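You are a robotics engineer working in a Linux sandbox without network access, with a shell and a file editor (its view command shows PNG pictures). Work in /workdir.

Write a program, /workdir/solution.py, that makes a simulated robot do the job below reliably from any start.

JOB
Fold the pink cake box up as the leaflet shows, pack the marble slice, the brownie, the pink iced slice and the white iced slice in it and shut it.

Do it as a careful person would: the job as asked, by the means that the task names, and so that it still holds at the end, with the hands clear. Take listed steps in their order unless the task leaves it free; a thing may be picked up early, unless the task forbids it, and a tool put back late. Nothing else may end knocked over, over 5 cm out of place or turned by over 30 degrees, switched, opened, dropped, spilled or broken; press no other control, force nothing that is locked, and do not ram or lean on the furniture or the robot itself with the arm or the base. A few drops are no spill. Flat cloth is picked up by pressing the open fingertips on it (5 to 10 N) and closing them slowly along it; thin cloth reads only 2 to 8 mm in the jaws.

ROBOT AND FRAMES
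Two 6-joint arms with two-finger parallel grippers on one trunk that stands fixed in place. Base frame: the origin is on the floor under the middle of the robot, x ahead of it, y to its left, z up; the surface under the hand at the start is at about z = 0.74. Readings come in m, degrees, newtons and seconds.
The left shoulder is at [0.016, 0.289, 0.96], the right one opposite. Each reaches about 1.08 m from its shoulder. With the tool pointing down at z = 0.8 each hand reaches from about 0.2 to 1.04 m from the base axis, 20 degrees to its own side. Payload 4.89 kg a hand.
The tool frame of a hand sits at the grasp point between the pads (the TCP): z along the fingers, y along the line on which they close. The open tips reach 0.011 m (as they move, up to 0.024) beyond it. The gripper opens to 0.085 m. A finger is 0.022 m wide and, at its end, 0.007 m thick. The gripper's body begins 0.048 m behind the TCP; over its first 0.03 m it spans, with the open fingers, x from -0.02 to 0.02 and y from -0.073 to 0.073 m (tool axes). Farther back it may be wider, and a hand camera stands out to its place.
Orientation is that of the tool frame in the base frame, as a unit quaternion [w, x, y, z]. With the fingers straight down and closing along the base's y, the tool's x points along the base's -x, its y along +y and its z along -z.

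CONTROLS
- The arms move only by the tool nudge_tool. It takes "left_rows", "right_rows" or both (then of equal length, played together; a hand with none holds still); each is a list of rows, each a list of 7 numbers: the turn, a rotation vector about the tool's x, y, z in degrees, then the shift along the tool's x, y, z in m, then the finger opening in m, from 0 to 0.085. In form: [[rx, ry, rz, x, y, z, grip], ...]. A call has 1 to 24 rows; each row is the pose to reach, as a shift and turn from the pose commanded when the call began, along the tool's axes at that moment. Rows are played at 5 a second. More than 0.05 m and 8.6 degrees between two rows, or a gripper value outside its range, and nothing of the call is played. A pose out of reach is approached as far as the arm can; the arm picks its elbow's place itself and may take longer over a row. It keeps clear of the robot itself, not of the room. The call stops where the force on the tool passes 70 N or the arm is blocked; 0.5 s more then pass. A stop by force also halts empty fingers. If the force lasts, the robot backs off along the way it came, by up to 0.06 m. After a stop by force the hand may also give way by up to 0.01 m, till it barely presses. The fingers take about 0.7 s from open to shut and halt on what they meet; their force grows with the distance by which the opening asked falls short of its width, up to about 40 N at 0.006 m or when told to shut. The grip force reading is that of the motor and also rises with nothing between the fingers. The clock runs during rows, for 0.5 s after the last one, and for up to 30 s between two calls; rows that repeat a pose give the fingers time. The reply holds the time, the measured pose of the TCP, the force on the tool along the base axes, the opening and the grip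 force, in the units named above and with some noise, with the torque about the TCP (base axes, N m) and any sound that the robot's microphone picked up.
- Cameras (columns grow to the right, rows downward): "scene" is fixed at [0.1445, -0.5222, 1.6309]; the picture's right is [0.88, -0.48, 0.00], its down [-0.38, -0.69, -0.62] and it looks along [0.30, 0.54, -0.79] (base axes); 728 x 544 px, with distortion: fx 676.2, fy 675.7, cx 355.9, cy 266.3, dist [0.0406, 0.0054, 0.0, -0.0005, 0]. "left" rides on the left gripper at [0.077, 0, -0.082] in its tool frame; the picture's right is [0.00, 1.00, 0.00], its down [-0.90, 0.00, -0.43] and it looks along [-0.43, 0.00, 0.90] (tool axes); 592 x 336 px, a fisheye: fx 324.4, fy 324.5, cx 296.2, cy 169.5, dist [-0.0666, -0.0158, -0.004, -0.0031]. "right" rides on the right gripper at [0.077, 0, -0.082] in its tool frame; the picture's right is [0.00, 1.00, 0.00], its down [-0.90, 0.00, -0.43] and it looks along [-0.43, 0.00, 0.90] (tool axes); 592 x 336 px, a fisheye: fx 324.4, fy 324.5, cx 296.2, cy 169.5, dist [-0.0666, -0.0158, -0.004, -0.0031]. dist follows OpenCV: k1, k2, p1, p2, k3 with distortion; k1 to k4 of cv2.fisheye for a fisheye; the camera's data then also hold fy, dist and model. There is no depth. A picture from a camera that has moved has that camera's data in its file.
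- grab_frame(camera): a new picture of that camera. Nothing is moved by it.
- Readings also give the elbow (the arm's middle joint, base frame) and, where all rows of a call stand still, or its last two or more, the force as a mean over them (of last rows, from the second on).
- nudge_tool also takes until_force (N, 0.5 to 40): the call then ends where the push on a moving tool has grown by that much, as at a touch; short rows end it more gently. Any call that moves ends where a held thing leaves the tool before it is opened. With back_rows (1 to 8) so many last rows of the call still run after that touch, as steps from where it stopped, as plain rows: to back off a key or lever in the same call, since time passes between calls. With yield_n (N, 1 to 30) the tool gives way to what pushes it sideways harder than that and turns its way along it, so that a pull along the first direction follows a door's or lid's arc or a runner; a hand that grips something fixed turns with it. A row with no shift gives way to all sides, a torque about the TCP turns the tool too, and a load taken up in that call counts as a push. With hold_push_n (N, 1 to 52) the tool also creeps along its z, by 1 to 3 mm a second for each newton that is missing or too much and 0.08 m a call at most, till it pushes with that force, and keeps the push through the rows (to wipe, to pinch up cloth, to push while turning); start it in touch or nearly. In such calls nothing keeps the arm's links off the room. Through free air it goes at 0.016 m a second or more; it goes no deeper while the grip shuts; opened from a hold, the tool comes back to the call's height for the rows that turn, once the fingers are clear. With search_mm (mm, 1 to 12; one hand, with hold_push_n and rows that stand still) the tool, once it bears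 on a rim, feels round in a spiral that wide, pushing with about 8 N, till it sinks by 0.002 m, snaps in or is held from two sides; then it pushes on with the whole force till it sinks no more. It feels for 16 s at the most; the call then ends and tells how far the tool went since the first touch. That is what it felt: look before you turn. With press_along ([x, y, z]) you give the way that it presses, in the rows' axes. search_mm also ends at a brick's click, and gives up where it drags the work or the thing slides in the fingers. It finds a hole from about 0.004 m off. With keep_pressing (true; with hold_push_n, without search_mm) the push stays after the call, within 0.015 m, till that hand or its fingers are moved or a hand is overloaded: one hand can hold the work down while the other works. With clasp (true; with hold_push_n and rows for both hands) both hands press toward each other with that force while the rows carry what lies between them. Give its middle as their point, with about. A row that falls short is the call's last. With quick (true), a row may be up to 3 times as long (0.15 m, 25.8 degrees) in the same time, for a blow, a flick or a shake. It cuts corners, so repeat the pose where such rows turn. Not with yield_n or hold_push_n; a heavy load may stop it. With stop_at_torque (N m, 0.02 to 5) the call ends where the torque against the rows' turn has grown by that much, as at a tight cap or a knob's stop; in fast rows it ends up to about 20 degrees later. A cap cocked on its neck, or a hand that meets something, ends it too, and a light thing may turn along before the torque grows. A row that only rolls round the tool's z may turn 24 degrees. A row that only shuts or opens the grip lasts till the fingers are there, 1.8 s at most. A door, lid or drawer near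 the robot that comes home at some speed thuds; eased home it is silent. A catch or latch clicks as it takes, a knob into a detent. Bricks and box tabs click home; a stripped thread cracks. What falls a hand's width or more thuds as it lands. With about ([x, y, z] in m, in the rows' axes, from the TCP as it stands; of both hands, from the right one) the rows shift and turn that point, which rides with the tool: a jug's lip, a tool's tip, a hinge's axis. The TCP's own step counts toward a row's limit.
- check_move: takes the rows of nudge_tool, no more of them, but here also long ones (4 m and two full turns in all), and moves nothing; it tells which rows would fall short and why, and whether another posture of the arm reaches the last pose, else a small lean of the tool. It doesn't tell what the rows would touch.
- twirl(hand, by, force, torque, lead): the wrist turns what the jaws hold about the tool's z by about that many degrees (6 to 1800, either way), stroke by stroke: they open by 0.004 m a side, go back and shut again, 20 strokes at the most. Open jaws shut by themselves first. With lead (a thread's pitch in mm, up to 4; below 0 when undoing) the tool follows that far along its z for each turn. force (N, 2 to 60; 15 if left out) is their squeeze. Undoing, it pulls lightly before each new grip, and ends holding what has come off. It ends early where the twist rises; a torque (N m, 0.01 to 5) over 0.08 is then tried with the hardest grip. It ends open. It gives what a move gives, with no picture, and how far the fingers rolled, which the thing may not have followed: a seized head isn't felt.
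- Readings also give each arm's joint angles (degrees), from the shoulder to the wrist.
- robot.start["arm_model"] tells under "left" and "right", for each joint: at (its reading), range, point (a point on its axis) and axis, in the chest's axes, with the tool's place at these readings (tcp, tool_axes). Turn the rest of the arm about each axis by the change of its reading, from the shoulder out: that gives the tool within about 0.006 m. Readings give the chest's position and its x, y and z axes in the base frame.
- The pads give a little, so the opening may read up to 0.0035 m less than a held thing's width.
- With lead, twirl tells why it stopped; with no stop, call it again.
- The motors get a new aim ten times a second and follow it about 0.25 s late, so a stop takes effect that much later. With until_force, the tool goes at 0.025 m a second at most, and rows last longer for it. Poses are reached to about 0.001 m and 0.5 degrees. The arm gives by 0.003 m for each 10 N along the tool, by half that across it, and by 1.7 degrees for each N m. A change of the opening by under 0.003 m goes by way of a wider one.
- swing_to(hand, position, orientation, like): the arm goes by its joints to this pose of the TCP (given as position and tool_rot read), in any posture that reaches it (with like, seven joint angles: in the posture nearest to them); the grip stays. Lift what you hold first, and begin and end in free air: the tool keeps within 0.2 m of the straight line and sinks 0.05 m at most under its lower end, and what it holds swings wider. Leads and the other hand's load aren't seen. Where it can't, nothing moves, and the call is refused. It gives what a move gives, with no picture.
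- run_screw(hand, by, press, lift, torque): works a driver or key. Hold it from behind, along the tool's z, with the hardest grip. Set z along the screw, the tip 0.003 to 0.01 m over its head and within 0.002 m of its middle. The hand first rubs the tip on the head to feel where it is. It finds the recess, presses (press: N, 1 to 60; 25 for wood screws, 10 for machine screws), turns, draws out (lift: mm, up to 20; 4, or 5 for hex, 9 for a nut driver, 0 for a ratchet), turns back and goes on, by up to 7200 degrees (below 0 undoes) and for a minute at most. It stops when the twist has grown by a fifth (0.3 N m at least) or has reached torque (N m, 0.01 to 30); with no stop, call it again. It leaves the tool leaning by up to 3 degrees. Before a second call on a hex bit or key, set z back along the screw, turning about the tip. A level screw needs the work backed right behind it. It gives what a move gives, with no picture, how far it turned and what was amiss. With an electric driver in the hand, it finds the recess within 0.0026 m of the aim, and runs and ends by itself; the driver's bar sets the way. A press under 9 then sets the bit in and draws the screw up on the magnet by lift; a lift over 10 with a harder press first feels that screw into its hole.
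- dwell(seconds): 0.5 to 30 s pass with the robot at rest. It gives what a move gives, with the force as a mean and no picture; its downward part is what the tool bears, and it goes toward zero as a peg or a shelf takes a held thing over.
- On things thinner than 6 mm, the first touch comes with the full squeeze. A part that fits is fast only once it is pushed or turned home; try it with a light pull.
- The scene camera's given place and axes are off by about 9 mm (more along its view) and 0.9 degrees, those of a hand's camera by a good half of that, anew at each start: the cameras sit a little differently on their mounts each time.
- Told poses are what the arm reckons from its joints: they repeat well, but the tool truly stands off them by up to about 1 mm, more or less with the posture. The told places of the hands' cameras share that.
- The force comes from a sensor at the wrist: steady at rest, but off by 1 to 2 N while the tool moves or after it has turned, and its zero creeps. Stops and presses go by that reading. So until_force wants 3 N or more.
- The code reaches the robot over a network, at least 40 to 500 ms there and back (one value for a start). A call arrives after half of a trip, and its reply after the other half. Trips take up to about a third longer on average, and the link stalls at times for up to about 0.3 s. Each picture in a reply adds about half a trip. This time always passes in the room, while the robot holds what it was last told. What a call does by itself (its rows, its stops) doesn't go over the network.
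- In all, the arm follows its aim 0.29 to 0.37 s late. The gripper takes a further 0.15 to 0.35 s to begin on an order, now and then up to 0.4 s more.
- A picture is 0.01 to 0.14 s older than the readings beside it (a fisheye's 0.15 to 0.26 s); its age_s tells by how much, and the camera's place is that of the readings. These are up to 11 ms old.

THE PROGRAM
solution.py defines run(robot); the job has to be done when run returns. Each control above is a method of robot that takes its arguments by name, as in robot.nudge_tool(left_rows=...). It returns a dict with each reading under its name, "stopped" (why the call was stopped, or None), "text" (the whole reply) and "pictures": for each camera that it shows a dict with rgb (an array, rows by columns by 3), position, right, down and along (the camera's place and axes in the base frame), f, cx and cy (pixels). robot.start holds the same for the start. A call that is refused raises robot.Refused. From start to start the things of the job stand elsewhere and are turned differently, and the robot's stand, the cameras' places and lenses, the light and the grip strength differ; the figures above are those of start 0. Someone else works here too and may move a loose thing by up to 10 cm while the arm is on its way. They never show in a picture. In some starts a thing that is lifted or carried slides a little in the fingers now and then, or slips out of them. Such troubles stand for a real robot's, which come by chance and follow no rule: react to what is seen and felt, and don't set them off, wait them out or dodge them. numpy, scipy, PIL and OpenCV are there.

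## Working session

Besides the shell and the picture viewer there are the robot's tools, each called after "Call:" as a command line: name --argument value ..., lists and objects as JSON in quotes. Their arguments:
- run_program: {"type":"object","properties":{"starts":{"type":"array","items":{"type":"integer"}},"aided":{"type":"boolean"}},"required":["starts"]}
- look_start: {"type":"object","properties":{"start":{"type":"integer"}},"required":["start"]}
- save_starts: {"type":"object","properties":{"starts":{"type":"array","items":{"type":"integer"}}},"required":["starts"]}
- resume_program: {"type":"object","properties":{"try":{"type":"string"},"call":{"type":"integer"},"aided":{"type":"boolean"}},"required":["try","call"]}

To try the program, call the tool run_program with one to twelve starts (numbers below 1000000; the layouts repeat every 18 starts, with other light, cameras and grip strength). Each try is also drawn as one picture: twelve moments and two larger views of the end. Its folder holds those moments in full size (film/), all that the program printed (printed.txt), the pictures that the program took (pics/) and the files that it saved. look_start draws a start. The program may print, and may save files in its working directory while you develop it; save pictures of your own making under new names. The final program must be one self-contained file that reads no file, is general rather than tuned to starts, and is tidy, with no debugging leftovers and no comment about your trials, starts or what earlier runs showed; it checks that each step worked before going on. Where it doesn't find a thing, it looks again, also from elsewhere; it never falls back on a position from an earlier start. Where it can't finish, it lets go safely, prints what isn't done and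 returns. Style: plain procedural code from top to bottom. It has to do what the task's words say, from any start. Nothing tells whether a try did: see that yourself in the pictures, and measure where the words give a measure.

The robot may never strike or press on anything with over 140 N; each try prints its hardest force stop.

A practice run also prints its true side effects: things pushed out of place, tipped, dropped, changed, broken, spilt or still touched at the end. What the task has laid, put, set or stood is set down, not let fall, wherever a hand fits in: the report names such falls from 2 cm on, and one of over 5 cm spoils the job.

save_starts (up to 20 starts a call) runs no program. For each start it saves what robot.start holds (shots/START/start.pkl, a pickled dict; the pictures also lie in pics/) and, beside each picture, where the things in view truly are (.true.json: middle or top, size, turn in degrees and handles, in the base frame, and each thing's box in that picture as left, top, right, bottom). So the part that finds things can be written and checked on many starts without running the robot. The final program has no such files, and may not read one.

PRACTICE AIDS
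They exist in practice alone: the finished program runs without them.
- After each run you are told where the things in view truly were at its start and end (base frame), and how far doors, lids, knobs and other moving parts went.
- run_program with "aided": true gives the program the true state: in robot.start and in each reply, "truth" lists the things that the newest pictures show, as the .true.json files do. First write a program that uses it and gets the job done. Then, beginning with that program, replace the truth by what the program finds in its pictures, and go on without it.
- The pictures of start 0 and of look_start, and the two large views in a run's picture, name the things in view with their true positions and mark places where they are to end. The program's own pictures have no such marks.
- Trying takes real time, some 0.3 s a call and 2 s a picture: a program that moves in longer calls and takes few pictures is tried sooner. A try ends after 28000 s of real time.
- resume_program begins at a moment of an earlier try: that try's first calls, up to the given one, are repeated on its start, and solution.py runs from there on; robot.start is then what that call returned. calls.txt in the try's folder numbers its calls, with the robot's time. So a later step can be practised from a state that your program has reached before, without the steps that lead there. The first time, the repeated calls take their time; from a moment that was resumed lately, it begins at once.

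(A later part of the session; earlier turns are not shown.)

Call:
run_program --starts '[59,60,61,62,63,64,65,66,67,68,69,70]'

```text
start 59: the program ran to its end; ended at 564 s after 311 calls; force stops 0; side effects: none; picture: runs/090_start59/film.png
truly, at the start (base frame, m): pink cake box middle [0.349, 0.169, 0.741], turned -83.0 degrees; marble slice middle [0.363, -0.08, 0.755], turned -110.0 degrees; pink cake box inside top [0.351, 0.17, 0.742], turned -83.0 degrees; brownie middle [0.334, -0.159, 0.755], turned -110.0 degrees; pink iced slice middle [0.428, -0.194, 0.755], turned -110.0 degrees; white iced slice middle [0.457, -0.115, 0.755], turned -110.0 degrees; pink cake box lid middle [0.526, 0.191, 0.741], turned to -0.0 degrees (shut 90.0, open 0.0); pink cake box back wall middle [0.44, 0.18, 0.741], turned to -0.0 degrees (shut 90.0, open 0.0); pink cake box lid flap middle [0.608, 0.201, 0.741], turned to -0.0 degrees (shut 90.0, open 0.0); pink cake box left lid wing middle [0.515, 0.303, 0.741], turned to 0.0 degrees (shut 90.0, open 0.0); pink cake box right lid wing middle [0.543, 0.08, 0.741], turned to 0.0 degrees (shut 90.0, open 0.0); pink cake box left back ear middle [0.424, 0.301, 0.741], turned to 0.0 degrees (shut 90.0, open 0.0); pink cake box right back ear middle [0.454, 0.06, 0.741], turned to 0.0 degrees (shut 90.0, open 0.0); pink cake box left side middle [0.335, 0.291, 0.741], turned to -0.0 degrees (shut 90.0, open 0.0); pink cake box right side middle [0.364, 0.048, 0.741], turned to -0.0 degrees (shut 90.0, open 0.0); pink cake box front wall middle [0.259, 0.158, 0.741], turned to -0.0 degrees (shut 90.0, open 0.0)
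truly, at the end (base frame, m): pink cake box right lid wing middle [0.428, 0.085, 0.773], turned to 93.8 degrees (shut 90.0, open 0.0); pink cake box lid middle [0.433, 0.177, 0.793], turned to 92.6 degrees (shut 90.0, open 0.0); pink cake box right side middle [0.426, 0.08, 0.767], turned to 89.4 degrees (shut 90.0, open 0.0); pink cake box left lid wing middle [0.432, 0.268, 0.773], turned to 93.2 degrees (shut 90.0, open 0.0); pink cake box left side middle [0.43, 0.273, 0.767], turned to 89.4 degrees (shut 90.0, open 0.0); pink cake box back wall middle [0.493, 0.175, 0.767], turned to 87.7 degrees (shut 90.0, open 0.0); pink cake box wall top middle [0.365, 0.178, 0.793], turned to 87.8 degrees (shut 90.0, open 0.0); pink cake box lid flap middle [0.371, 0.178, 0.77], turned to 87.3 degrees (shut 90.0, open 0.0); pink cake box inner wall middle [0.368, 0.178, 0.768], turned to 91.4 degrees (shut 90.0, open 0.0); pink cake box front wall middle [0.363, 0.178, 0.767], turned to 89.5 degrees (shut 90.0, open 0.0); cake finger tray middle [0.396, -0.137, 0.745], turned -110.0 degrees; box leaflet middle [0.86, 0.248, 0.873], turned -86.0 degrees
truly, parts that move: pink cake box lid turns from 90 (shut) to 0 (open) degrees: -0 at the start, -1.2 to 93.1 on the way, 92.6 at the end; pink cake box back wall turns from 90 (shut) to 0 (open) degrees: -0 at the start, -2.4 to 87.7 on the way, 87.7 at the end; pink cake box lid flap turns from 90 (shut) to 0 (open) degrees: -0 at the start, -0.1 to 125.3 on the way, 87.3 at the end; pink cake box left lid wing turns from 90 (shut) to 0 (open) degrees: 0 at the start, 0 to 160 on the way, 93.2 at the end; pink cake box right lid wing turns from 90 (shut) to 0 (open) degrees: 0 at the start, 0 to 160.7 on the way, 93.8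 at the end; pink cake box left back ear turns from 90 (shut) to 0 (open) degrees: 0 at the start, -9.2 to 156.9 on the way, 89.5 at the end; pink cake box right back ear turns from 90 (shut) to 0 (open) degrees: 0 at the start, -8 to 157 on the way, 89.5 at the end; pink cake box left side turns from 90 (shut) to 0 (open) degrees: -0 at the start, -0 to 142.2 on the way, 89.4 at the end

start 60: the program ran to its end; ended at 618 s after 312 calls; force stops 0; side effects: none; picture: runs/090_start60/film.png
truly, at the start (base frame, m): pink cake box middle [0.376, 0.255, 0.741], turned -106.0 degrees; marble slice middle [0.445, -0.188, 0.755], turned 120.0 degrees; pink cake box inside top [0.377, 0.254, 0.742], turned -106.0 degrees; brownie middle [0.403, -0.116, 0.755], turned 120.0 degrees; pink iced slice middle [0.316, -0.166, 0.755], turned 120.0 degrees; white iced slice middle [0.359, -0.239, 0.755], turned 120.0 degrees; box leaflet middle [0.852, 0.285, 0.873], turned -87.0 degrees; pink cake box left lid wing middle [0.581, 0.313, 0.741], turned to 0.0 degrees (shut 90.0, open 0.0); pink cake box lid flap middle [0.627, 0.183, 0.741], turned to -0.0 degrees (shut 90.0, open 0.0); pink cake box left back ear middle [0.496, 0.347, 0.741], turned to 0.0 degrees (shut 90.0, open 0.0); pink cake box lid middle [0.547, 0.206, 0.741], turned to 0.0 degrees (shut 90.0, open 0.0); cake finger tray middle [0.381, -0.177, 0.745], turned 120.0 degrees; pink cake box back wall middle [0.464, 0.23, 0.741], turned to -0.0 degrees (shut 90.0, open 0.0); pink cake box left side middle [0.41, 0.372, 0.741], turned to -0.0 degrees (shut 90.0, open 0.0); blue stoneware crock middle [0.829, 0.645, 0.8], turned -90.0 degrees; pink cake box right lid wing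 middle [0.519, 0.097, 0.741], turned to 0.0 degrees (shut 90.0, open 0.0)
truly, at the end (base frame, m): pink cake box right lid wing middle [0.416, 0.074, 0.774], turned to 93.3 degrees (shut 90.0, open 0.0); pink cake box left lid wing middle [0.431, 0.256, 0.774], turned to 93.1 degrees (shut 90.0, open 0.0); pink cake box lid middle [0.427, 0.165, 0.793], turned to 91.9 degrees (shut 90.0, open 0.0); pink cake box right side middle [0.414, 0.069, 0.767], turned to 89.4 degrees (shut 90.0, open 0.0); pink cake box left side middle [0.429, 0.261, 0.767], turned to 89.4 degrees (shut 90.0, open 0.0); pink cake box back wall middle [0.487, 0.16, 0.767], turned to 87.7 degrees (shut 90.0, open 0.0); pink cake box wall top middle [0.359, 0.17, 0.793], turned to 87.4 degrees (shut 90.0, open 0.0); pink cake box lid flap middle [0.365, 0.17, 0.772], turned to 87.8 degrees (shut 90.0, open 0.0); pink cake box inner wall middle [0.362, 0.17, 0.768], turned to 91.8 degrees (shut 90.0, open 0.0); pink cake box front wall middle [0.357, 0.17, 0.767], turned to 89.5 degrees (shut 90.0, open 0.0); cake finger tray middle [0.381, -0.177, 0.745], turned 120.0 degrees; box leaflet middle [0.852, 0.285, 0.873], turned -87.0 degrees
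truly, parts that move: pink cake box left lid wing turns from 90 (shut) to 0 (open) degrees: 0 at the start, 0 to 159.4 on the way, 93.1 at the end; pink cake box lid flap turns from 90 (shut) to 0 (open) degrees: -0 at the start, -0.1 to 126.3 on the way, 87.8 at the end; pink cake box left back ear turns from 90 (shut) to 0 (open) degrees: 0 at the start, -9.2 to 157 on the way, 89.5 at the end; pink cake box lid turns from 90 (shut) to 0 (open) degrees: 0 at the start, -1.6 to 92.4 on the way, 91.9 at the end; pink cake box back wall turns from 90 (shut) to 0 (open) degrees: -0 at the start, -2.3 to 87.7 on the way, 87.7 at the end; pink cake box left side turns from 90 (shut) to 0 (open) degrees: -0 at the start, -0 to 142.2 on the way, 89.4 at the end; pink cake box right lid wing turns from 90 (shut) to 0 (open) degrees: 0 at the start, 0 to 159.8 on the way, 93.3 at the end; pink cake box right back ear turns from 90 (shut) to 0 (open) degrees: 0 at the start, -6.9 to 156.9 on the way, 89.5 at the end

start 61: the program ran to its end; ended at 633 s after 312 calls; force stops 0; side effects: none; picture: runs/090_start61/film.png
truly, at the start (base frame, m): pink cake box middle [0.508, 0.181, 0.741], turned -91.0 degrees; marble slice middle [0.457, -0.132, 0.755], turned -170.0 degrees; pink cake box inside top [0.509, 0.181, 0.742], turned -91.0 degrees; brownie middle [0.375, -0.147, 0.755], turned -170.0 degrees; pink iced slice middle [0.393, -0.246, 0.755], turned -170.0 degrees; white iced slice middle [0.475, -0.23, 0.755], turned -170.0 degrees; pink cake box lid middle [0.686, 0.179, 0.741], turned to 0.0 degrees (shut 90.0, open 0.0); pink cake box back wall middle [0.599, 0.18, 0.741], turned to -0.0 degrees (shut 90.0, open 0.0); pink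 cake box lid flap middle [0.769, 0.178, 0.741], turned to -0.0 degrees (shut 90.0, open 0.0); pink cake box left lid wing middle [0.691, 0.291, 0.741], turned to 0.0 degrees (shut 90.0, open 0.0); pink cake box right lid wing middle [0.688, 0.067, 0.741], turned to 0.0 degrees (shut 90.0, open 0.0); pink cake box left back ear middle [0.6, 0.302, 0.741], turned to 0.0 degrees (shut 90.0, open 0.0); pink cake box right back ear middle [0.596, 0.058, 0.741], turned to 0.0 degrees (shut 90.0, open 0.0); cake finger tray middle [0.425, -0.189, 0.745], turned -170.0 degrees; pink cake box left side middle [0.51, 0.303, 0.741], turned to -0.0 degrees (shut 90.0, open 0.0); pink cake box right side middle [0.506, 0.059, 0.741], turned to -0.0 degrees (shut 90.0, open 0.0)
truly, at the end (base frame, m): pink cake box right lid wing middle [0.421, 0.05, 0.773], turned to 93.7 degrees (shut 90.0, open 0.0); pink cake box lid middle [0.426, 0.141, 0.793], turned to 92.4 degrees (shut 90.0, open 0.0); pink cake box left lid wing middle [0.425, 0.233, 0.773], turned to 92.9 degrees (shut 90.0, open 0.0); pink cake box right side middle [0.418, 0.045, 0.767], turned to 89.4 degrees (shut 90.0, open 0.0); pink cake box left side middle [0.423, 0.238, 0.767], turned to 89.4 degrees (shut 90.0, open 0.0); pink cake box back wall middle [0.486, 0.14, 0.767], turned to 87.7 degrees (shut 90.0, open 0.0); pink cake box wall top middle [0.358, 0.143, 0.793], turned to 82.9 degrees (shut 90.0, open 0.0); pink cake box lid flap middle [0.364, 0.143, 0.771], turned to 87.4 degrees (shut 90.0, open 0.0); pink cake box inner wall middle [0.361, 0.143, 0.768], turned to 96.3 degrees (shut 90.0, open 0.0); pink cake box front wall middle [0.356, 0.143, 0.767], turned to 89.5 degrees (shut 90.0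, open 0.0); cake finger tray middle [0.425, -0.189, 0.745], turned -170.0 degrees
truly, parts that move: pink cake box lid turns from 90 (shut) to 0 (open) degrees: 0 at the start, -0.8 to 92.6 on the way, 92.4 at the end; pink cake box back wall turns from 90 (shut) to 0 (open) degrees: -0 at the start, -1.7 to 87.7 on the way, 87.7 at the end; pink cake box lid flap turns from 90 (shut) to 0 (open) degrees: -0 at the start, -0.2 to 125.5 on the way, 87.4 at the end; pink cake box left lid wing turns from 90 (shut) to 0 (open) degrees: 0 at the start, 0 to 159.7 on the way, 92.9 at the end; pink cake box right lid wing turns from 90 (shut) to 0 (open) degrees: 0 at the start, 0 to 160.5 on the way, 93.7 at the end; pink cake box left back ear turns from 90 (shut) to 0 (open) degrees: 0 at the start, -9.1 to 156.3 on the way, 89.5 at the end; pink cake box right back ear turns from 90 (shut) to 0 (open) degrees: 0 at the start, -7.9 to 157.8 on the way, 89.5 at the end; pink cake box left side turns from 90 (shut) to 0 (open) degrees: -0 at the start, -0 to 142.2 on the way, 89.4 at the end

start 62: the program ran to its end; ended at 631 s after 312 calls; force stops 0; side effects: none; picture: runs/090_start62/film.png
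truly, at the start (base frame, m): pink cake box middle [0.362, 0.046, 0.741], turned -112.0 degrees; marble slice middle [0.393, -0.334, 0.756], turned 13.0 degrees; pink cake box inside top [0.363, 0.046, 0.742], turned -112.0 degrees; brownie middle [0.475, -0.316, 0.756], turned 13.0 degrees; pink iced slice middle [0.453, -0.218, 0.757], turned 13.0 degrees; white iced slice middle [0.371, -0.237, 0.757], turned 13.0 degrees; pink cake box left lid wing middle [0.571, 0.083, 0.741], turned to 0.0 degrees (shut 90.0, open 0.0); pink cake box lid middle [0.527, -0.02, 0.741], turned to 0.0 degrees (shut 90.0, open 0.0); pink cake box lid flap middle [0.604, -0.051, 0.741], turned to 0.0 degrees (shut 90.0, open 0.0); pink cake box back wall middle [0.446, 0.012, 0.741], turned to -0.0 degrees (shut 90.0, open 0.0); pink cake box left back ear middle [0.49, 0.126, 0.741], turned to 0.0 degrees (shut 90.0, open 0.0); pink cake box right lid wing middle [0.488, -0.125, 0.741], turned to -0.2 degrees (shut 90.0, open 0.0); pink cake box left side middle [0.407, 0.159, 0.741], turned to 0.0 degrees (shut 90.0, open 0.0); pink cake box right back ear middle [0.4, -0.1, 0.741], turned to 0.0 degrees (shut 90.0, open 0.0); cake finger tray middle [0.423, -0.276, 0.746], turned 13.0 degrees; box leaflet middle [0.867, 0.113, 0.873], turned -91.0 degrees
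truly, at the end (base frame, m): pink cake box right lid wing middle [0.42, 0.049, 0.774], turned to 92.9 degrees (shut 90.0, open 0.0); pink cake box lid middle [0.424, 0.141, 0.793], turned to 92.1 degrees (shut 90.0, open 0.0); pink cake box left lid wing middle [0.421, 0.232, 0.774], turned to 94.2 degrees (shut 90.0, open 0.0); pink cake box right side middle [0.418, 0.044, 0.767], turned to 89.4 degrees (shut 90.0, open 0.0); pink cake box left side middle [0.419, 0.237, 0.767], turned to 89.4 degrees (shut 90.0, open 0.0); pink cake box back wall middle [0.484, 0.14, 0.767], turned to 87.7 degrees (shut 90.0, open 0.0); pink cake box wall top middle [0.356, 0.141, 0.793], turned to 86.3 degrees (shut 90.0, open 0.0); pink cake box inner wall middle [0.359, 0.141, 0.768], turned to 92.9 degrees (shut 90.0, open 0.0); pink cake box front wall middle [0.354, 0.141, 0.767], turned to 89.5 degrees (shut 90.0, open 0.0); cake finger tray middle [0.423, -0.276, 0.745], turned 13.0 degrees; box leaflet middle [0.867, 0.113, 0.873], turned -91.0 degrees
truly, parts that move: pink cake box left lid wing turns from 90 (shut) to 0 (open) degrees: 0 at the start, -0.1 to 161.2 on the way, 94.2 at the end; pink cake box lid turns from 90 (shut) to 0 (open) degrees: 0 at the start, -1.3 to 92.5 on the way, 92.1 at the end; pink cake box lid flap turns from 90 (shut) to 0 (open) degrees: 0 at the start, -0.2 to 126.5 on the way, 87.6 at the end; pink cake box back wall turns from 90 (shut) to 0 (open) degrees: -0 at the start, -2.4 to 87.7 on the way, 87.7 at the end; pink cake box left back ear turns from 90 (shut) to 0 (open) degrees: 0 at the start, -8.3 to 156.7 on the way, 89.5 at the end; pink cake box right lid wing turns from 90 (shut) to 0 (open) degrees: -0.2 at the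 start, -0.2 to 158.9 on the way, 92.9 at the end; pink cake box left side turns from 90 (shut) to 0 (open) degrees: 0 at the start, 0 to 141.8 on the way, 89.4 at the end; pink cake box right back ear turns from 90 (shut) to 0 (open) degrees: 0 at the start, -3.7 to 156.5 on the way, 89.5 at the end

start 63: the program ran to its end; ended at 594 s after 314 calls; force stops 0; side effects: none; picture: runs/090_start63/film.png
truly, at the start (base frame, m): pink cake box middle [0.443, 0.207, 0.741], turned -77.0 degrees; marble slice middle [0.559, -0.074, 0.755], turned 154.0 degrees; pink cake box inside top [0.444, 0.207, 0.742], turned -77.0 degrees; brownie middle [0.483, -0.038, 0.755], turned 154.0 degrees; pink iced slice middle [0.439, -0.128, 0.755], turned 154.0 degrees; white iced slice middle [0.515, -0.164, 0.755], turned 154.0 degrees; pink cake box lid flap middle [0.697, 0.267, 0.741], turned to -0.0 degrees (shut 90.0, open 0.0); pink cake box lid middle [0.616, 0.248, 0.741], turned to -0.0 degrees (shut 90.0, open 0.0); pink cake box right lid wing middle [0.645, 0.139, 0.741], turned to 0.0 degrees (shut 90.0, open 0.0); pink cake box back wall middle [0.531, 0.228, 0.741], turned to -0.0 degrees (shut 90.0, open 0.0); pink cake box left lid wing middle [0.593, 0.358, 0.741], turned to 0.0 degrees (shut 90.0, open 0.0); pink cake box right back ear middle [0.558, 0.109, 0.741], turned to 0.0 degrees (shut 90.0, open 0.0); cake finger tray middle [0.499, -0.101, 0.745], turned 154.0 degrees; pink cake box left back ear middle [0.502, 0.346, 0.741], turned to 0.0 degrees (shut 90.0, open 0.0); pink cake box right side middle [0.471, 0.088, 0.741], turned to -0.0 degrees (shut 90.0, open 0.0); box leaflet middle [0.97, 0.14, 0.873], turned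 -89.0 degrees
truly, at the end (base frame, m): pink cake box middle [0.42, 0.228, 0.741], turned -91.0 degrees; pink cake box right lid wing middle [0.42, 0.137, 0.774], turned to 93.0 degrees (shut 90.0, open 0.0); pink cake box left lid wing middle [0.424, 0.32, 0.774], turned to 93.9 degrees (shut 90.0, open 0.0); pink cake box lid middle [0.425, 0.228, 0.793], turned to 92.0 degrees (shut 90.0, open 0.0); pink cake box right side middle [0.418, 0.132, 0.767], turned to 89.4 degrees (shut 90.0, open 0.0); pink cake box left side middle [0.421, 0.325, 0.767], turned to 89.4 degrees (shut 90.0, open 0.0); pink cake box back wall middle [0.486, 0.227, 0.767], turned to 87.7 degrees (shut 90.0, open 0.0); pink cake box wall top middle [0.357, 0.229, 0.793], turned to 84.2 degrees (shut 90.0, open 0.0); pink cake box lid flap middle [0.364, 0.229, 0.772], turned to 87.8 degrees (shut 90.0, open 0.0); pink cake box inner wall middle [0.36, 0.229, 0.768], turned to 94.9 degrees (shut 90.0, open 0.0); pink cake box front wall middle [0.355, 0.23, 0.767], turned to 89.5 degrees (shut 90.0, open 0.0); cake finger tray middle [0.499, -0.101, 0.745], turned 154.0 degrees
truly, parts that move: pink cake box lid flap turns from 90 (shut) to 0 (open) degrees: -0 at the start, -0.1 to 124.2 on the way, 87.8 at the end; pink cake box lid turns from 90 (shut) to 0 (open) degrees: -0 at the start, -0.8 to 92.6 on the way, 92 at the end; pink cake box right lid wing turns from 90 (shut) to 0 (open) degrees: 0 at the start, 0 to 159.9 on the way, 93 at the end; pink cake box back wall turns from 90 (shut) to 0 (open) degrees: -0 at the start, -2.3 to 90.5 on the way, 87.7 at the end; pink cake box left lid wing turns from 90 (shut) to 0 (open) degrees: 0 at the start, 0 to 161.3 on the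 way, 93.9 at the end; pink cake box right back ear turns from 90 (shut) to 0 (open) degrees: 0 at the start, -7.4 to 157.5 on the way, 89.5 at the end; pink cake box left back ear turns from 90 (shut) to 0 (open) degrees: 0 at the start, -10 to 154.5 on the way, 89.5 at the end; pink cake box right side turns from 90 (shut) to 0 (open) degrees: -0 at the start, -0 to 141.2 on the way, 89.4 at the end

start 64: the program ran to its end; ended at 715 s after 312 calls; force stops 0; side effects: none; picture: runs/090_start64/film.png
truly, at the start (base frame, m): pink cake box middle [0.462, 0.215, 0.741], turned -75.0 degrees; marble slice middle [0.491, -0.175, 0.755], turned 20.0 degrees; pink cake box inside top [0.463, 0.216, 0.742], turned -75.0 degrees; brownie middle [0.57, -0.147, 0.755], turned 20.0 degrees; pink iced slice middle [0.537, -0.053, 0.755], turned 20.0 degrees; white iced slice middle [0.458, -0.081, 0.755], turned 20.0 degrees; pink cake box back wall middle [0.55, 0.24, 0.741], turned to -0.0 degrees (shut 90.0, open 0.0); pink cake box lid middle [0.634, 0.263, 0.741], turned to -0.0 degrees (shut 90.0, open 0.0); pink cake box left back ear middle [0.517, 0.357, 0.741], turned to 0.0 degrees (shut 90.0, open 0.0); pink cake box left lid wing middle [0.607, 0.372, 0.741], turned to 0.0 degrees (shut 90.0, open 0.0); pink cake box left side middle [0.43, 0.333, 0.741], turned to 0.0 degrees (shut 90.0, open 0.0); pink cake box right back ear middle [0.581, 0.122, 0.741], turned to 0.0 degrees (shut 90.0, open 0.0); pink cake box lid flap middle [0.714, 0.285, 0.741], turned to -0.0 degrees (shut 90.0, open 0.0); pink cake box right lid wing middle [0.667, 0.156, 0.741], turned to 0.0 degrees (shut 90.0, open 0.0); pink cake box right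 side middle [0.495, 0.098, 0.741], turned to -0.0 degrees (shut 90.0, open 0.0); pink cake box front wall middle [0.375, 0.191, 0.741], turned to -0.0 degrees (shut 90.0, open 0.0)
truly, at the end (base frame, m): pink cake box right lid wing middle [0.423, 0.117, 0.774], turned to 94.9 degrees (shut 90.0, open 0.0); pink cake box left lid wing middle [0.423, 0.299, 0.774], turned to 93.4 degrees (shut 90.0, open 0.0); pink cake box lid middle [0.427, 0.208, 0.793], turned to 91.8 degrees (shut 90.0, open 0.0); pink cake box right side middle [0.42, 0.111, 0.767], turned to 89.4 degrees (shut 90.0, open 0.0); pink cake box left side middle [0.421, 0.304, 0.767], turned to 89.4 degrees (shut 90.0, open 0.0); pink cake box wall top middle [0.358, 0.208, 0.793], turned to 84.5 degrees (shut 90.0, open 0.0); pink cake box back wall middle [0.487, 0.207, 0.767], turned to 87.7 degrees (shut 90.0, open 0.0); pink cake box lid flap middle [0.365, 0.208, 0.772], turned to 88.0 degrees (shut 90.0, open 0.0); pink cake box inner wall middle [0.361, 0.208, 0.768], turned to 94.7 degrees (shut 90.0, open 0.0); pink cake box front wall middle [0.356, 0.208, 0.767], turned to 89.5 degrees (shut 90.0, open 0.0); cake finger tray middle [0.514, -0.114, 0.745], turned 20.0 degrees
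truly, parts that move: pink cake box back wall turns from 90 (shut) to 0 (open) degrees: -0 at the start, -2.3 to 87.7 on the way, 87.7 at the end; pink cake box lid turns from 90 (shut) to 0 (open) degrees: -0 at the start, -0.8 to 92.4 on the way, 91.8 at the end; pink cake box left back ear turns from 90 (shut) to 0 (open) degrees: 0 at the start, -11 to 155.4 on the way, 89.5 at the end; pink cake box left lid wing turns from 90 (shut) to 0 (open) degrees: 0 at the start, 0 to 159.6 on the way, 93.4 at the end; pink cake box left side turns from 90 (shut) to 0 (open) degrees: 0 at the start, 0 to 143.1 on the way, 89.4 at the end; pink cake box right back ear turns from 90 (shut) to 0 (open) degrees: 0 at the start, -7.5 to 156.8 on the way, 89.5 at the end; pink cake box lid flap turns from 90 (shut) to 0 (open) degrees: -0 at the start, -0.1 to 125.4 on the way, 88 at the end; pink cake box right lid wing turns from 90 (shut) to 0 (open) degrees: 0 at the start, 0 to 162.4 on the way, 94.9 at the end

start 65: the program ran to its end; ended at 438 s after 217 calls; force stops 0; side effects: none; picture: runs/090_start65/film.png
truly, at the start (base frame, m): pink cake box middle [0.389, 0.154, 0.741], turned -95.0 degrees; marble slice middle [0.345, -0.174, 0.755], turned -33.0 degrees; pink cake box inside top [0.39, 0.154, 0.742], turned -95.0 degrees; brownie middle [0.416, -0.219, 0.755], turned -33.0 degrees; pink iced slice middle [0.469, -0.134, 0.755], turned -33.0 degrees; white iced slice middle [0.399, -0.089, 0.755], turned -33.0 degrees; box leaflet middle [0.868, 0.216, 0.873], turned -91.0 degrees; pink cake box left lid wing middle [0.58, 0.248, 0.741], turned to 0.0 degrees (shut 90.0, open 0.0); pink cake box lid flap middle [0.649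, 0.129, 0.741], turned to -0.0 degrees (shut 90.0, open 0.0); pink cake box left back ear middle [0.49, 0.266, 0.741], turned to 0.0 degrees (shut 90.0, open 0.0); pink cake box lid middle [0.566, 0.137, 0.741], turned to 0.0 degrees (shut 90.0, open 0.0); pink cake box back wall middle [0.48, 0.145, 0.741], turned to -0.0 degrees (shut 90.0, open 0.0); pink cake box left side middle [0.401, 0.275, 0.741], turned to -0.0 degrees (shut 90.0, open 0.0); pink cake box right lid wing middle [0.559, 0.025, 0.741], turned to 0.0 degrees (shut 90.0, open 0.0); blue stoneware crock middle [0.829, 0.595, 0.8], turned -90.0 degrees; pink cake box right back ear middle [0.467, 0.024, 0.741], turned to 0.0 degrees (shut 90.0, open 0.0)
truly, at the end (base frame, m): pink cake box middle [0.436, 0.172, 0.741], turned -92.0 degrees; marble slice middle [0.345, -0.174, 0.755], turned -33.0 degrees; pink cake box inside top [0.437, 0.172, 0.742], turned -92.0 degrees; brownie middle [0.416, -0.219, 0.755], turned -33.0 degrees; pink iced slice middle [0.469, -0.134, 0.755], turned -33.0 degrees; white iced slice middle [0.399, -0.089, 0.755], turned -33.0 degrees; pink cake box right lid wing middle [0.579, 0.079, 0.827], turned to 102.3 degrees (shut 90.0, open 0.0); pink cake box left lid wing middle [0.584, 0.259, 0.827], turned to 94.5 degrees (shut 90.0, open 0.0); pink cake box lid flap middle [0.657, 0.165, 0.859], turned to -0.0 degrees (shut 90.0, open 0.0); pink cake box lid middle [0.591, 0.167, 0.81], turned to -1.1 degrees (shut 90.0, open 0.0); pink cake box right back ear middle [0.497, 0.102, 0.767], turned to 88.5 degrees (shut 90.0, open 0.0); pink cake box right side middle [0.433, 0.076, 0.767], turned to 89.0 degrees (shut 90.0, open 0.0); pink cake box left back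 ear middle [0.501, 0.239, 0.767], turned to 89.2 degrees (shut 90.0, open 0.0); pink cake box left side middle [0.439, 0.269, 0.767], turned to 89.0 degrees (shut 90.0, open 0.0); pink cake box wall top middle [0.374, 0.174, 0.793], turned to 85.8 degrees (shut 90.0, open 0.0); pink cake box left front ear middle [0.376, 0.241, 0.767], turned to 89.6 degrees (shut 90.0, open 0.0)
truly, parts that move: pink cake box left lid wing turns from 90 (shut) to 0 (open) degrees: 0 at the start, -0.1 to 161.2 on the way, 94.5 at the end; pink cake box lid flap turns from 90 (shut) to 0 (open) degrees: -0 at the start, -0.2 to 0.3 on the way, -0 at the end; pink cake box left back ear turns from 90 (shut) to 0 (open) degrees: 0 at the start, -9.5 to 156.5 on the way, 89.2 at the end; pink cake box lid turns from 90 (shut) to 0 (open) degrees: 0 at the start, -1.1 to 10.8 on the way, -1.1 at the end; pink cake box back wall turns from 90 (shut) to 0 (open) degrees: -0 at the start, -2.4 to 38.8 on the way, 37.9 at the end; pink cake box left side turns from 90 (shut) to 0 (open) degrees: -0 at the start, -0 to 142.4 on the way, 89 at the end; pink cake box right lid wing turns from 90 (shut) to 0 (open) degrees: 0 at the start, 0 to 169.9 on the way, 102.3 at the end; pink cake box right back ear turns from 90 (shut) to 0 (open) degrees: 0 at the start, -7 to 155.7 on the way, 88.5 at the end
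Stopped: the right wing did not stay in place. Not done: fold the box, pack the slices, shut the box.

start 66: the program ran to its end; ended at 610 s after 320 calls; force stops 0; side effects: none; picture: runs/090_start66/film.png
truly, at the start (base frame, m): pink cake box middle [0.431, 0.223, 0.741], turned -107.0 degrees; marble slice middle [0.477, -0.259, 0.755], turned 88.0 degrees; pink cake box inside top [0.432, 0.223, 0.742], turned -107.0 degrees; brownie middle [0.479, -0.175, 0.755], turned 88.0 degrees; pink iced slice middle [0.379, -0.172, 0.755], turned 88.0 degrees; white iced slice middle [0.377, -0.256, 0.755], turned 88.0 degrees; pink cake box lid middle [0.601, 0.173, 0.741], turned to 0.0 degrees (shut 90.0, open 0.0); pink cake box back wall middle [0.518, 0.198, 0.741], turned to -0.0 degrees (shut 90.0, open 0.0); pink cake box left lid wing middle [0.637, 0.279, 0.741], turned to 0.0 degrees (shut 90.0, open 0.0); pink cake box lid flap middle [0.681, 0.149, 0.741], turned to -0.0 degrees (shut 90.0, open 0.0); pink cake box left back ear middle [0.552, 0.314, 0.741], turned to 0.0 degrees (shut 90.0, open 0.0); pink cake box right lid wing middle [0.573, 0.064, 0.741], turned to 0.0 degrees (shut 90.0, open 0.0); pink cake box right back ear middle [0.483, 0.081, 0.741], turned to 0.0 degrees (shut 90.0, open 0.0); pink cake box left side middle [0.466, 0.34, 0.741], turned to -0.0 degrees (shut 90.0, open 0.0); pink cake box right side middle [0.396, 0.106, 0.741], turned to -0.0 degrees (shut 90.0, open 0.0); box leaflet middle [0.9, 0.174, 0.873], turned -92.0 degrees
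truly, at the end (base frame, m): pink cake box right lid wing middle [0.422, 0.048, 0.773], turned to 93.5 degrees (shut 90.0, open 0.0); pink cake box left lid wing middle [0.421, 0.23, 0.773], turned to 93.8 degrees (shut 90.0, open 0.0); pink cake box lid middle [0.425, 0.139, 0.793], turned to 92.6 degrees (shut 90.0, open 0.0); pink cake box right side middle [0.42, 0.043, 0.767], turned to 89.4 degrees (shut 90.0, open 0.0); pink cake box left side middle [0.419, 0.235, 0.767], turned to 89.4 degrees (shut 90.0, open 0.0); pink cake box back wall middle [0.485, 0.14, 0.767], turned to 87.7 degrees (shut 90.0, open 0.0); pink cake box wall top middle [0.357, 0.139, 0.793], turned to 84.1 degrees (shut 90.0, open 0.0); pink cake box lid flap middle [0.363, 0.139, 0.77], turned to 87.3 degrees (shut 90.0, open 0.0); pink cake box inner wall middle [0.36, 0.139, 0.768], turned to 95.1 degrees (shut 90.0, open 0.0); pink cake box front wall middle [0.355, 0.139, 0.767], turned to 89.5 degrees (shut 90.0, open 0.0); cake finger tray middle [0.428, -0.215, 0.745], turned 88.0 degrees
truly, parts that move: pink cake box lid turns from 90 (shut) to 0 (open) degrees: 0 at the start, -1.4 to 92.7 on the way, 92.6 at the end; pink cake box back wall turns from 90 (shut) to 0 (open) degrees: -0 at the start, -2.2 to 87.7 on the way, 87.7 at the end; pink cake box left lid wing turns from 90 (shut) to 0 (open) degrees: 0 at the start, 0 to 160.7 on the way, 93.8 at the end; pink cake box lid flap turns from 90 (shut) to 0 (open) degrees: -0 at the start, -0.2 to 124.9 on the way, 87.3 at the end; pink cake box left back ear turns from 90 (shut) to 0 (open) degrees: 0 at the start, -11.1 to 157.2 on the way, 89.5 at the end; pink cake box right lid wing turns from 90 (shut) to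 0 (open) degrees: 0 at the start, 0 to 161 on the way, 93.5 at the end; pink cake box right back ear turns from 90 (shut) to 0 (open) degrees: 0 at the start, -8 to 158.1 on the way, 89.5 at the end; pink cake box left side turns from 90 (shut) to 0 (open) degrees: -0 at the start, -0 to 143.2 on the way, 89.4 at the end

start 67: the program ran to its end; ended at 725 s after 321 calls; force stops 0; side effects: none; picture: runs/090_start67/film.png
truly, at the start (base frame, m): pink cake box middle [0.45, 0.185, 0.741], turned -93.0 degrees; marble slice middle [0.475, -0.18, 0.755], turned -12.0 degrees; pink cake box inside top [0.451, 0.185, 0.742], turned -93.0 degrees; brownie middle [0.558, -0.197, 0.755], turned -12.0 degrees; pink iced slice middle [0.578, -0.1, 0.755], turned -12.0 degrees; white iced slice middle [0.496, -0.082, 0.755], turned -12.0 degrees; cake finger tray middle [0.527, -0.14, 0.745], turned -12.0 degrees; pink cake box back wall middle [0.541, 0.18, 0.741], turned to -0.0 degrees (shut 90.0, open 0.0); pink cake box lid middle [0.628, 0.176, 0.741], turned to -0.0 degrees (shut 90.0, open 0.0); pink cake box left back ear middle [0.547, 0.302, 0.741], turned to 0.0 degrees (shut 90.0, open 0.0); pink cake box left lid wing middle [0.637, 0.288, 0.741], turned to 0.0 degrees (shut 90.0, open 0.0); pink cake box lid flap middle [0.71, 0.171, 0.741], turned to -0.0 degrees (shut 90.0, open 0.0); pink cake box right lid wing middle [0.625, 0.064, 0.741], turned to 0.0 degrees (shut 90.0, open 0.0); pink cake box right back ear middle [0.533, 0.059, 0.741], turned to 0.0 degrees (shut 90.0, open 0.0); pink cake box left side middle [0.457, 0.307, 0.741], turned to -0.0 degrees (shut 90.0, open 0.0); pink cake box right side middle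 [0.444, 0.063, 0.741], turned to -0.0 degrees (shut 90.0, open 0.0)
truly, at the end (base frame, m): pink cake box right lid wing middle [0.421, 0.079, 0.774], turned to 93.9 degrees (shut 90.0, open 0.0); pink cake box left lid wing middle [0.422, 0.261, 0.774], turned to 95.0 degrees (shut 90.0, open 0.0); pink cake box lid middle [0.425, 0.17, 0.793], turned to 92.1 degrees (shut 90.0, open 0.0); pink cake box right side middle [0.419, 0.074, 0.767], turned to 89.4 degrees (shut 90.0, open 0.0); pink cake box left side middle [0.42, 0.266, 0.767], turned to 89.4 degrees (shut 90.0, open 0.0); pink cake box back wall middle [0.485, 0.17, 0.767], turned to 87.7 degrees (shut 90.0, open 0.0); pink cake box wall top middle [0.357, 0.17, 0.793], turned to 84.4 degrees (shut 90.0, open 0.0); pink cake box lid flap middle [0.363, 0.17, 0.771], turned to 87.8 degrees (shut 90.0, open 0.0); pink cake box inner wall middle [0.36, 0.17, 0.768], turned to 94.8 degrees (shut 90.0, open 0.0); pink cake box front wall middle [0.355, 0.17, 0.767], turned to 89.5 degrees (shut 90.0, open 0.0); cake finger tray middle [0.527, -0.14, 0.745], turned -12.0 degrees
truly, parts that move: pink cake box back wall turns from 90 (shut) to 0 (open) degrees: -0 at the start, -2.3 to 90.5 on the way, 87.7 at the end; pink cake box lid turns from 90 (shut) to 0 (open) degrees: -0 at the start, -0.8 to 92.4 on the way, 92.1 at the end; pink cake box left back ear turns from 90 (shut) to 0 (open) degrees: 0 at the start, -9.4 to 155.7 on the way, 89.5 at the end; pink cake box left lid wing turns from 90 (shut) to 0 (open) degrees: 0 at the start, 0 to 162.2 on the way, 95 at the end; pink cake box lid flap turns from 90 (shut) to 0 (open) degrees: -0 at the start, -0.1 to 125.1 on the way, 87.8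 at the end; pink cake box right lid wing turns from 90 (shut) to 0 (open) degrees: 0 at the start, 0 to 160.4 on the way, 93.9 at the end; pink cake box right back ear turns from 90 (shut) to 0 (open) degrees: 0 at the start, -9.2 to 157.6 on the way, 89.5 at the end; pink cake box left side turns from 90 (shut) to 0 (open) degrees: -0 at the start, -0 to 142.3 on the way, 89.4 at the end

start 68: the program ran to its end; ended at 605 s after 318 calls; force stops 0; side effects: none; picture: runs/090_start68/film.png
truly, at the start (base frame, m): pink cake box middle [0.436, 0.069, 0.741], turned -73.0 degrees; marble slice middle [0.497, -0.209, 0.755], turned 166.0 degrees; pink cake box inside top [0.438, 0.07, 0.742], turned -73.0 degrees; brownie middle [0.416, -0.189, 0.755], turned 166.0 degrees; pink iced slice middle [0.391, -0.286, 0.755], turned 166.0 degrees; white iced slice middle [0.473, -0.306, 0.755], turned 166.0 degrees; pink cake box back wall middle [0.523, 0.095, 0.741], turned to -0.0 degrees (shut 90.0, open 0.0); pink cake box right back ear middle [0.557, -0.022, 0.741], turned to 0.0 degrees (shut 90.0, open 0.0); pink cake box lid middle [0.607, 0.12, 0.741], turned to 0.0 degrees (shut 90.0, open 0.0); pink cake box right lid wing middle [0.642, 0.013, 0.741], turned to 0.0 degrees (shut 90.0, open 0.0); pink cake box right side middle [0.471, -0.048, 0.741], turned to -0.0 degrees (shut 90.0, open 0.0); pink cake box lid flap middle [0.686, 0.144, 0.741], turned to -0.0 degrees (shut 90.0, open 0.0); pink cake box left back ear middle [0.488, 0.212, 0.741], turned to 0.0 degrees (shut 90.0, open 0.0); pink cake box left lid wing middle [0.578, 0.228, 0.741], turned to 0.0 degrees (shut 90.0, open 0.0); pink cake box left side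 middle [0.402, 0.186, 0.741], turned to -0.0 degrees (shut 90.0, open 0.0); pink cake box front wall middle [0.349, 0.044, 0.741], turned to -0.0 degrees (shut 90.0, open 0.0)
truly, at the end (base frame, m): pink cake box right lid wing middle [0.422, 0.05, 0.774], turned to 93.8 degrees (shut 90.0, open 0.0); pink cake box lid middle [0.426, 0.141, 0.793], turned to 92.2 degrees (shut 90.0, open 0.0); pink cake box left lid wing middle [0.424, 0.232, 0.773], turned to 93.7 degrees (shut 90.0, open 0.0); pink cake box right side middle [0.42, 0.045, 0.767], turned to 89.4 degrees (shut 90.0, open 0.0); pink cake box left side middle [0.421, 0.237, 0.767], turned to 89.4 degrees (shut 90.0, open 0.0); pink cake box wall top middle [0.358, 0.142, 0.793], turned to 84.6 degrees (shut 90.0, open 0.0); pink cake box back wall middle [0.486, 0.141, 0.767], turned to 87.7 degrees (shut 90.0, open 0.0); pink cake box lid flap middle [0.364, 0.141, 0.771], turned to 87.7 degrees (shut 90.0, open 0.0); pink cake box inner wall middle [0.361, 0.142, 0.768], turned to 94.6 degrees (shut 90.0, open 0.0); pink cake box front wall middle [0.356, 0.142, 0.767], turned to 89.5 degrees (shut 90.0, open 0.0); cake finger tray middle [0.444, -0.247, 0.745], turned 166.0 degrees
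truly, parts that move: pink cake box back wall turns from 90 (shut) to 0 (open) degrees: -0 at the start, -2.4 to 89.5 on the way, 87.7 at the end; pink cake box right back ear turns from 90 (shut) to 0 (open) degrees: 0 at the start, -11.1 to 158.2 on the way, 89.5 at the end; pink cake box lid turns from 90 (shut) to 0 (open) degrees: 0 at the start, -0.9 to 92.8 on the way, 92.2 at the end; pink cake box right lid wing turns from 90 (shut) to 0 (open) degrees: 0 at the start, 0 to 161 on the way, 93.8 at the end; pink cake box right side turns from 90 (shut) to 0 (open) degrees: -0 at the start, -0 to 143.2 on the way, 89.4 at the end; pink cake box lid flap turns from 90 (shut) to 0 (open) degrees: -0 at the start, -0.1 to 124.6 on the way, 87.7 at the end; pink cake box left back ear turns from 90 (shut) to 0 (open) degrees: 0 at the start, -9.6 to 158 on the way, 89.5 at the end; pink cake box left lid wing turns from 90 (shut) to 0 (open) degrees: 0 at the start, -0.1 to 160.9 on the way, 93.7 at the end

start 69: the program ran to its end; ended at 579 s after 313 calls; force stops 0; side effects: none; picture: runs/090_start69/film.png
truly, at the start (base frame, m): pink cake box middle [0.398, 0.171, 0.741], turned -89.0 degrees; marble slice middle [0.46, -0.084, 0.755], turned 171.0 degrees; pink cake box inside top [0.399, 0.171, 0.742], turned -89.0 degrees; brownie middle [0.377, -0.071, 0.755], turned 171.0 degrees; pink iced slice middle [0.361, -0.17, 0.755], turned 171.0 degrees; white iced slice middle [0.444, -0.183, 0.755], turned 171.0 degrees; pink cake box lid middle [0.576, 0.173, 0.741], turned to -0.0 degrees (shut 90.0, open 0.0); pink cake box back wall middle [0.489, 0.172, 0.741], turned to -0.0 degrees (shut 90.0, open 0.0); pink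 cake box right lid wing middle [0.581, 0.061, 0.741], turned to 0.0 degrees (shut 90.0, open 0.0); pink cake box right back ear middle [0.49, 0.05, 0.741], turned to 0.0 degrees (shut 90.0, open 0.0); pink cake box lid flap middle [0.659, 0.174, 0.741], turned to -0.0 degrees (shut 90.0, open 0.0); pink cake box left lid wing middle [0.578, 0.285, 0.741], turned to 0.0 degrees (shut 90.0, open 0.0); pink cake box left back ear middle [0.487, 0.294, 0.741], turned to 0.0 degrees (shut 90.0, open 0.0); pink cake box right side middle [0.4, 0.049, 0.741], turned to -0.0 degrees (shut 90.0, open 0.0); pink cake box left side middle [0.397, 0.293, 0.741], turned to -0.0 degrees (shut 90.0, open 0.0); pink cake box front wall middle [0.308, 0.17, 0.741], turned to -0.0 degrees (shut 90.0, open 0.0)
truly, at the end (base frame, m): pink cake box right lid wing middle [0.414, 0.09, 0.773], turned to 93.9 degrees (shut 90.0, open 0.0); pink cake box left lid wing middle [0.415, 0.272, 0.773], turned to 94.2 degrees (shut 90.0, open 0.0); pink cake box lid middle [0.417, 0.181, 0.793], turned to 92.6 degrees (shut 90.0, open 0.0); pink cake box right side middle [0.411, 0.085, 0.767], turned to 89.4 degrees (shut 90.0, open 0.0); pink cake box left side middle [0.412, 0.277, 0.767], turned to 89.4 degrees (shut 90.0, open 0.0); pink cake box back wall middle [0.477, 0.18, 0.767], turned to 87.7 degrees (shut 90.0, open 0.0); pink cake box wall top middle [0.349, 0.181, 0.793], turned to 84.0 degrees (shut 90.0, open 0.0); pink cake box inner wall middle [0.352, 0.181, 0.768], turned to 95.2 degrees (shut 90.0, open 0.0); pink cake box front wall middle [0.347, 0.181, 0.767], turned to 89.5 degrees (shut 90.0, open 0.0); cake finger tray middle [0.411, -0.127, 0.745], turned 171.0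 degrees
truly, parts that move: pink cake box lid turns from 90 (shut) to 0 (open) degrees: -0 at the start, -0.8 to 92.9 on the way, 92.6 at the end; pink cake box back wall turns from 90 (shut) to 0 (open) degrees: -0 at the start, -2.3 to 87.7 on the way, 87.7 at the end; pink cake box right lid wing turns from 90 (shut) to 0 (open) degrees: 0 at the start, 0 to 161.2 on the way, 93.9 at the end; pink cake box right back ear turns from 90 (shut) to 0 (open) degrees: 0 at the start, -9.2 to 157.1 on the way, 89.5 at the end; pink cake box lid flap turns from 90 (shut) to 0 (open) degrees: -0 at the start, -0.2 to 122.7 on the way, 87.3 at the end; pink cake box left lid wing turns from 90 (shut) to 0 (open) degrees: 0 at the start, 0 to 161.8 on the way, 94.2 at the end; pink cake box left back ear turns from 90 (shut) to 0 (open) degrees: 0 at the start, -9.4 to 156 on the way, 89.5 at the end; pink cake box right side turns from 90 (shut) to 0 (open) degrees: -0 at the start, -0 to 142.2 on the way, 89.4 at the end

start 70: the program ran to its end; ended at 627 s after 320 calls; force stops 0; side effects: none; picture: runs/090_start70/film.png
truly, at the start (base frame, m): pink cake box middle [0.357, 0.141, 0.741], turned -58.0 degrees; marble slice middle [0.343, -0.175, 0.755], turned -115.0 degrees; pink cake box inside top [0.358, 0.142, 0.742], turned -58.0 degrees; brownie middle [0.307, -0.251, 0.755], turned -115.0 degrees; pink iced slice middle [0.397, -0.294, 0.755], turned -115.0 degrees; white iced slice middle [0.433, -0.218, 0.755], turned -115.0 degrees; pink cake box right lid wing middle [0.57, 0.141, 0.741], turned to 0.0 degrees (shut 90.0, open 0.0); pink cake box right back ear middle [0.497, 0.085, 0.741], turned to 0.0 degrees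 (shut 90.0, open 0.0); pink cake box right side middle [0.42, 0.037, 0.741], turned to -0.0 degrees (shut 90.0, open 0.0); pink cake box lid middle [0.508, 0.234, 0.741], turned to -0.0 degrees (shut 90.0, open 0.0); pink cake box back wall middle [0.434, 0.189, 0.741], turned to -0.0 degrees (shut 90.0, open 0.0); pink cake box lid flap middle [0.579, 0.278, 0.741], turned to -0.0 degrees (shut 90.0, open 0.0); cake finger tray middle [0.37, -0.234, 0.745], turned -115.0 degrees; pink cake box right front ear middle [0.342, -0.01, 0.741], turned to -0.0 degrees (shut 90.0, open 0.0); box leaflet middle [0.851, 0.223, 0.873], turned -92.0 degrees; pink cake box left lid wing middle [0.452, 0.332, 0.741], turned to 0.0 degrees (shut 90.0, open 0.0)
truly, at the end (base frame, m): pink cake box right lid wing middle [0.427, 0.049, 0.773], turned to 93.1 degrees (shut 90.0, open 0.0); pink cake box lid middle [0.426, 0.141, 0.793], turned to 92.5 degrees (shut 90.0, open 0.0); pink cake box left lid wing middle [0.419, 0.232, 0.773], turned to 92.1 degrees (shut 90.0, open 0.0); pink cake box right side middle [0.424, 0.044, 0.767], turned to 89.5 degrees (shut 90.0, open 0.0); pink cake box left side middle [0.416, 0.236, 0.767], turned to 89.5 degrees (shut 90.0, open 0.0); pink cake box back wall middle [0.486, 0.143, 0.767], turned to 87.7 degrees (shut 90.0, open 0.0); pink cake box wall top middle [0.358, 0.138, 0.793], turned to 85.6 degrees (shut 90.0, open 0.0); pink cake box lid flap middle [0.364, 0.138, 0.77], turned to 87.3 degrees (shut 90.0, open 0.0); pink cake box inner wall middle [0.361, 0.138, 0.768], turned to 93.6 degrees (shut 90.0, open 0.0); pink cake box front wall middle [0.356, 0.138, 0.767], turned to 89.5 degrees (shut 90.0, open 0.0); cake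 finger tray middle [0.37, -0.234, 0.745], turned -115.0 degrees; box leaflet middle [0.851, 0.223, 0.873], turned -92.0 degrees
truly, parts that move: pink cake box right lid wing turns from 90 (shut) to 0 (open) degrees: 0 at the start, 0 to 159.8 on the way, 93.1 at the end; pink cake box right back ear turns from 90 (shut) to 0 (open) degrees: 0 at the start, -7.9 to 156.6 on the way, 89.5 at the end; pink cake box right side turns from 90 (shut) to 0 (open) degrees: -0 at the start, -0 to 141.6 on the way, 89.5 at the end; pink cake box lid turns from 90 (shut) to 0 (open) degrees: -0 at the start, -0.9 to 92.8 on the way, 92.5 at the end; pink cake box back wall turns from 90 (shut) to 0 (open) degrees: -0 at the start, -2.4 to 87.7 on the way, 87.7 at the end; pink cake box lid flap turns from 90 (shut) to 0 (open) degrees: -0 at the start, -0.1 to 124.7 on the way, 87.3 at the end; pink cake box right front ear turns from 90 (shut) to 0 (open) degrees: -0 at the start, -7.9 to 147.1 on the way, 89.6 at the end; pink cake box left lid wing turns from 90 (shut) to 0 (open) degrees: 0 at the start, -0.1 to 158 on the way, 92.1 at the end
```

```bash
cd /workdir; grep -E "MATCH 2|SAVED" runs/090_start65/log.txt | tail -14 | cut -c1-260; ls runs/090_start65/pics/*.png | tail -12 | xargs -n1 basename | tr '\n' ' '; cd dev; sed -n '/^def sample/,/^def fit_box/p' ../solution.py
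```

```text
   MATCH 2 True [570,570] [0.4326,0.1742,-0.4627] true at  ls=85(?) lfe=79(?) lbe=115(?) rs=84(?) rfe=79(?) rbe=91(?)
   SAVED 109
   MATCH 2 True [606,606] [0.4355,0.1725,-1.5906] true at  fw=89(?) wt=90(?) iw=90(?) ls=90(?) lfe=90(?) lbe=115(?) rs=90(?) rfe=90(?) rbe=91(?)
   SAVED 149
   MATCH 2 True [500,502] [0.4343,0.173,-1.7967] true at  fw=90(?) wt=90(?) iw=90(?) bw=38(?) ls=90(?) lfe=90(?) lbe=115(?) rs=90(?) rfe=90(?) rbe=91(?)
   SAVED 165
   MATCH 2 True [541,541] [0.4342,0.1728,-1.8066] true at  fw=90(?) wt=90(?) iw=90(?) bw=38(?) ls=90(?) lw=93(?) lfe=90(?) lbe=115(?) rs=90(?) rfe=90(?) rbe=91(?)
   SAVED 177
   MATCH 2 True [520,575] [0.4341,0.173,-1.9389] true at  fw=90(?) wt=90(?) iw=90(?) bw=37(?) ls=90(?) lw=94(?) lfe=90(?) lbe=115(?) rs=90(?) rw=9(?) rfe=90(?) rbe=91(?)
   SAVED 189
   MATCH 2 True [515,568] [0.4343,0.1736,-1.9664] true at  fw=90(?) wt=90(?) iw=90(?) bw=37(?) ls=90(?) lw=94(?) lfe=90(?) lbe=115(?) rs=90(?) rw=2(?) rfe=90(?) rbe=91(?)
   SAVED 201
   MATCH 2 True [516,567] [0.4345,0.1729,-1.9481] true at  fw=90(?) wt=90(?) iw=90(?) bw=36(?) ls=90(?) lw=93(?) lfe=90(?) lbe=115(?) rs=90(?) rw=-1(?) rfe=90(?) rbe=91(?)
   SAVED 213
200_left.png 210_left.png 211_right.png 213_right.png 224_left.png 225_right.png 227_right.png 237_left.png 238_right.png 241_right.png 251_left.png 252_right.png def sample(image, pixels):
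    pixels = pixels.astype(np.float32)
    return cv2.remap(image, pixels[..., 0], pixels[..., 1], cv2.INTER_LINEAR)


def shadow(view, pixels):
    """The part of the picture that the outlines cover."""
    mask = np.zeros(view["pink"].shape, np.uint8)
    for face in pixels:
        for polygon in np.split(np.round(face * 8).astype(np.int32), SPLITS):
            cv2.fillPoly(mask, [polygon], 1, shift=3)
    return mask


def stray_pink(view):
    """How much pink adjoins the model outside its outline, as a share of the model's area."""
    mask = shadow(view, project(view, outlines(state["box"], state["bend"])))
    patches = cv2.connectedComponents(np.uint8(view["vote"] > 0) | mask)[1]
    outside = np.isin(patches, patches[mask > 0]) & (cv2.dilate(mask, np.ones((7, 7))) == 0)
    return outside.sum() / max(mask.sum(), 1)


def climb(score, start, steps, rounds=5):
    """Pattern search for the best score."""
    best, value = np.array(start, float), score(start)
    for moves in (np.diag(steps) / 2 ** k for k in range(rounds)):
        for _ in range(8):
            before = value
            for step in (*moves, *-moves):
                tried = score(best + step)
                if tried > value:
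                    best, value = best + step, tried
            if value == before:
                break
    return best, value


def find_edges(view, points, reach):
    """Looks across the box's expected outline for the step from pink to the table. Gives the points that have one, the
    face of each (cut edges are not pink, so there it is the nearer face), the outward normals and the pixels found."""
    pixels = project(view, points)
    mask = shadow(view, pixels)
    normal = (np.roll(pixels[0], -1, axis=0) - np.roll(pixels[0], 1, axis=0))[:, ::-1] * (1, -1)
    normal[SPLITS - 1], normal[-1] = normal[SPLITS - 2], normal[-2]
    normal /= np.linalg.norm(normal, axis=1, keepdims=True) + 1e-9
    covered = sample(mask, pixels.mean(axis=0)[:, None] + normal[:, None] * np.array([-5, -3, 3, 5])[:, None])
    normal[covered[:, 2] > 0] *= -1
    index = np.flatnonzero(ALONG & (covered[:, 0] == covered[:, 1]) & (covered[:, 2] == covered[:, 3]) & (covered[:, 1] != covered[:, 2]))
    if not len(index):
        return index, index, normal[index], normal[index]
    face = np.where(CREASED, (pixels * normal).sum(axis=2).argmax(axis=0),
                    np.linalg.norm(points - view["position"], axis=2).argmin(axis=0))[index]
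    normal, start = normal[index], pixels[face, index]
    offsets = np.arange(-reach - 3, reach + 3.1, 0.5)
    lines = start[:, None] + normal[:, None] * offsets[:, None]
    pink, light, rows = sample(view["pink"], lines), sample(view["light"], lines), np.arange(len(index))
    at = (pink[:, 4:-8] + pink[:, 2:-10] - pink[:, 8:-4] - pink[:, 10:-2]).argmax(axis=1) + 6
    window = pink[rows[:, None], at[:, None] + np.arange(-6, 7)]
    inner, outer = window[:, :2].mean(axis=1), window[:, -2:].mean(axis=1)
    share = np.clip((window - outer[:, None]) / (inner - outer + 1e-6)[:, None], 0, 1)
    found = start + normal * (offsets[at] + (share.sum(axis=1) - 6.5) / 2)[:, None]
    good = (inner - outer > 0.2) & (outer < PINK) & (light[rows, at + 6] > 0.4) & (light[rows, at - 6] > 0.15)
    return index[good], face[good], normal[good], found[good]


def fit_box(views, loose, learn=False):
```

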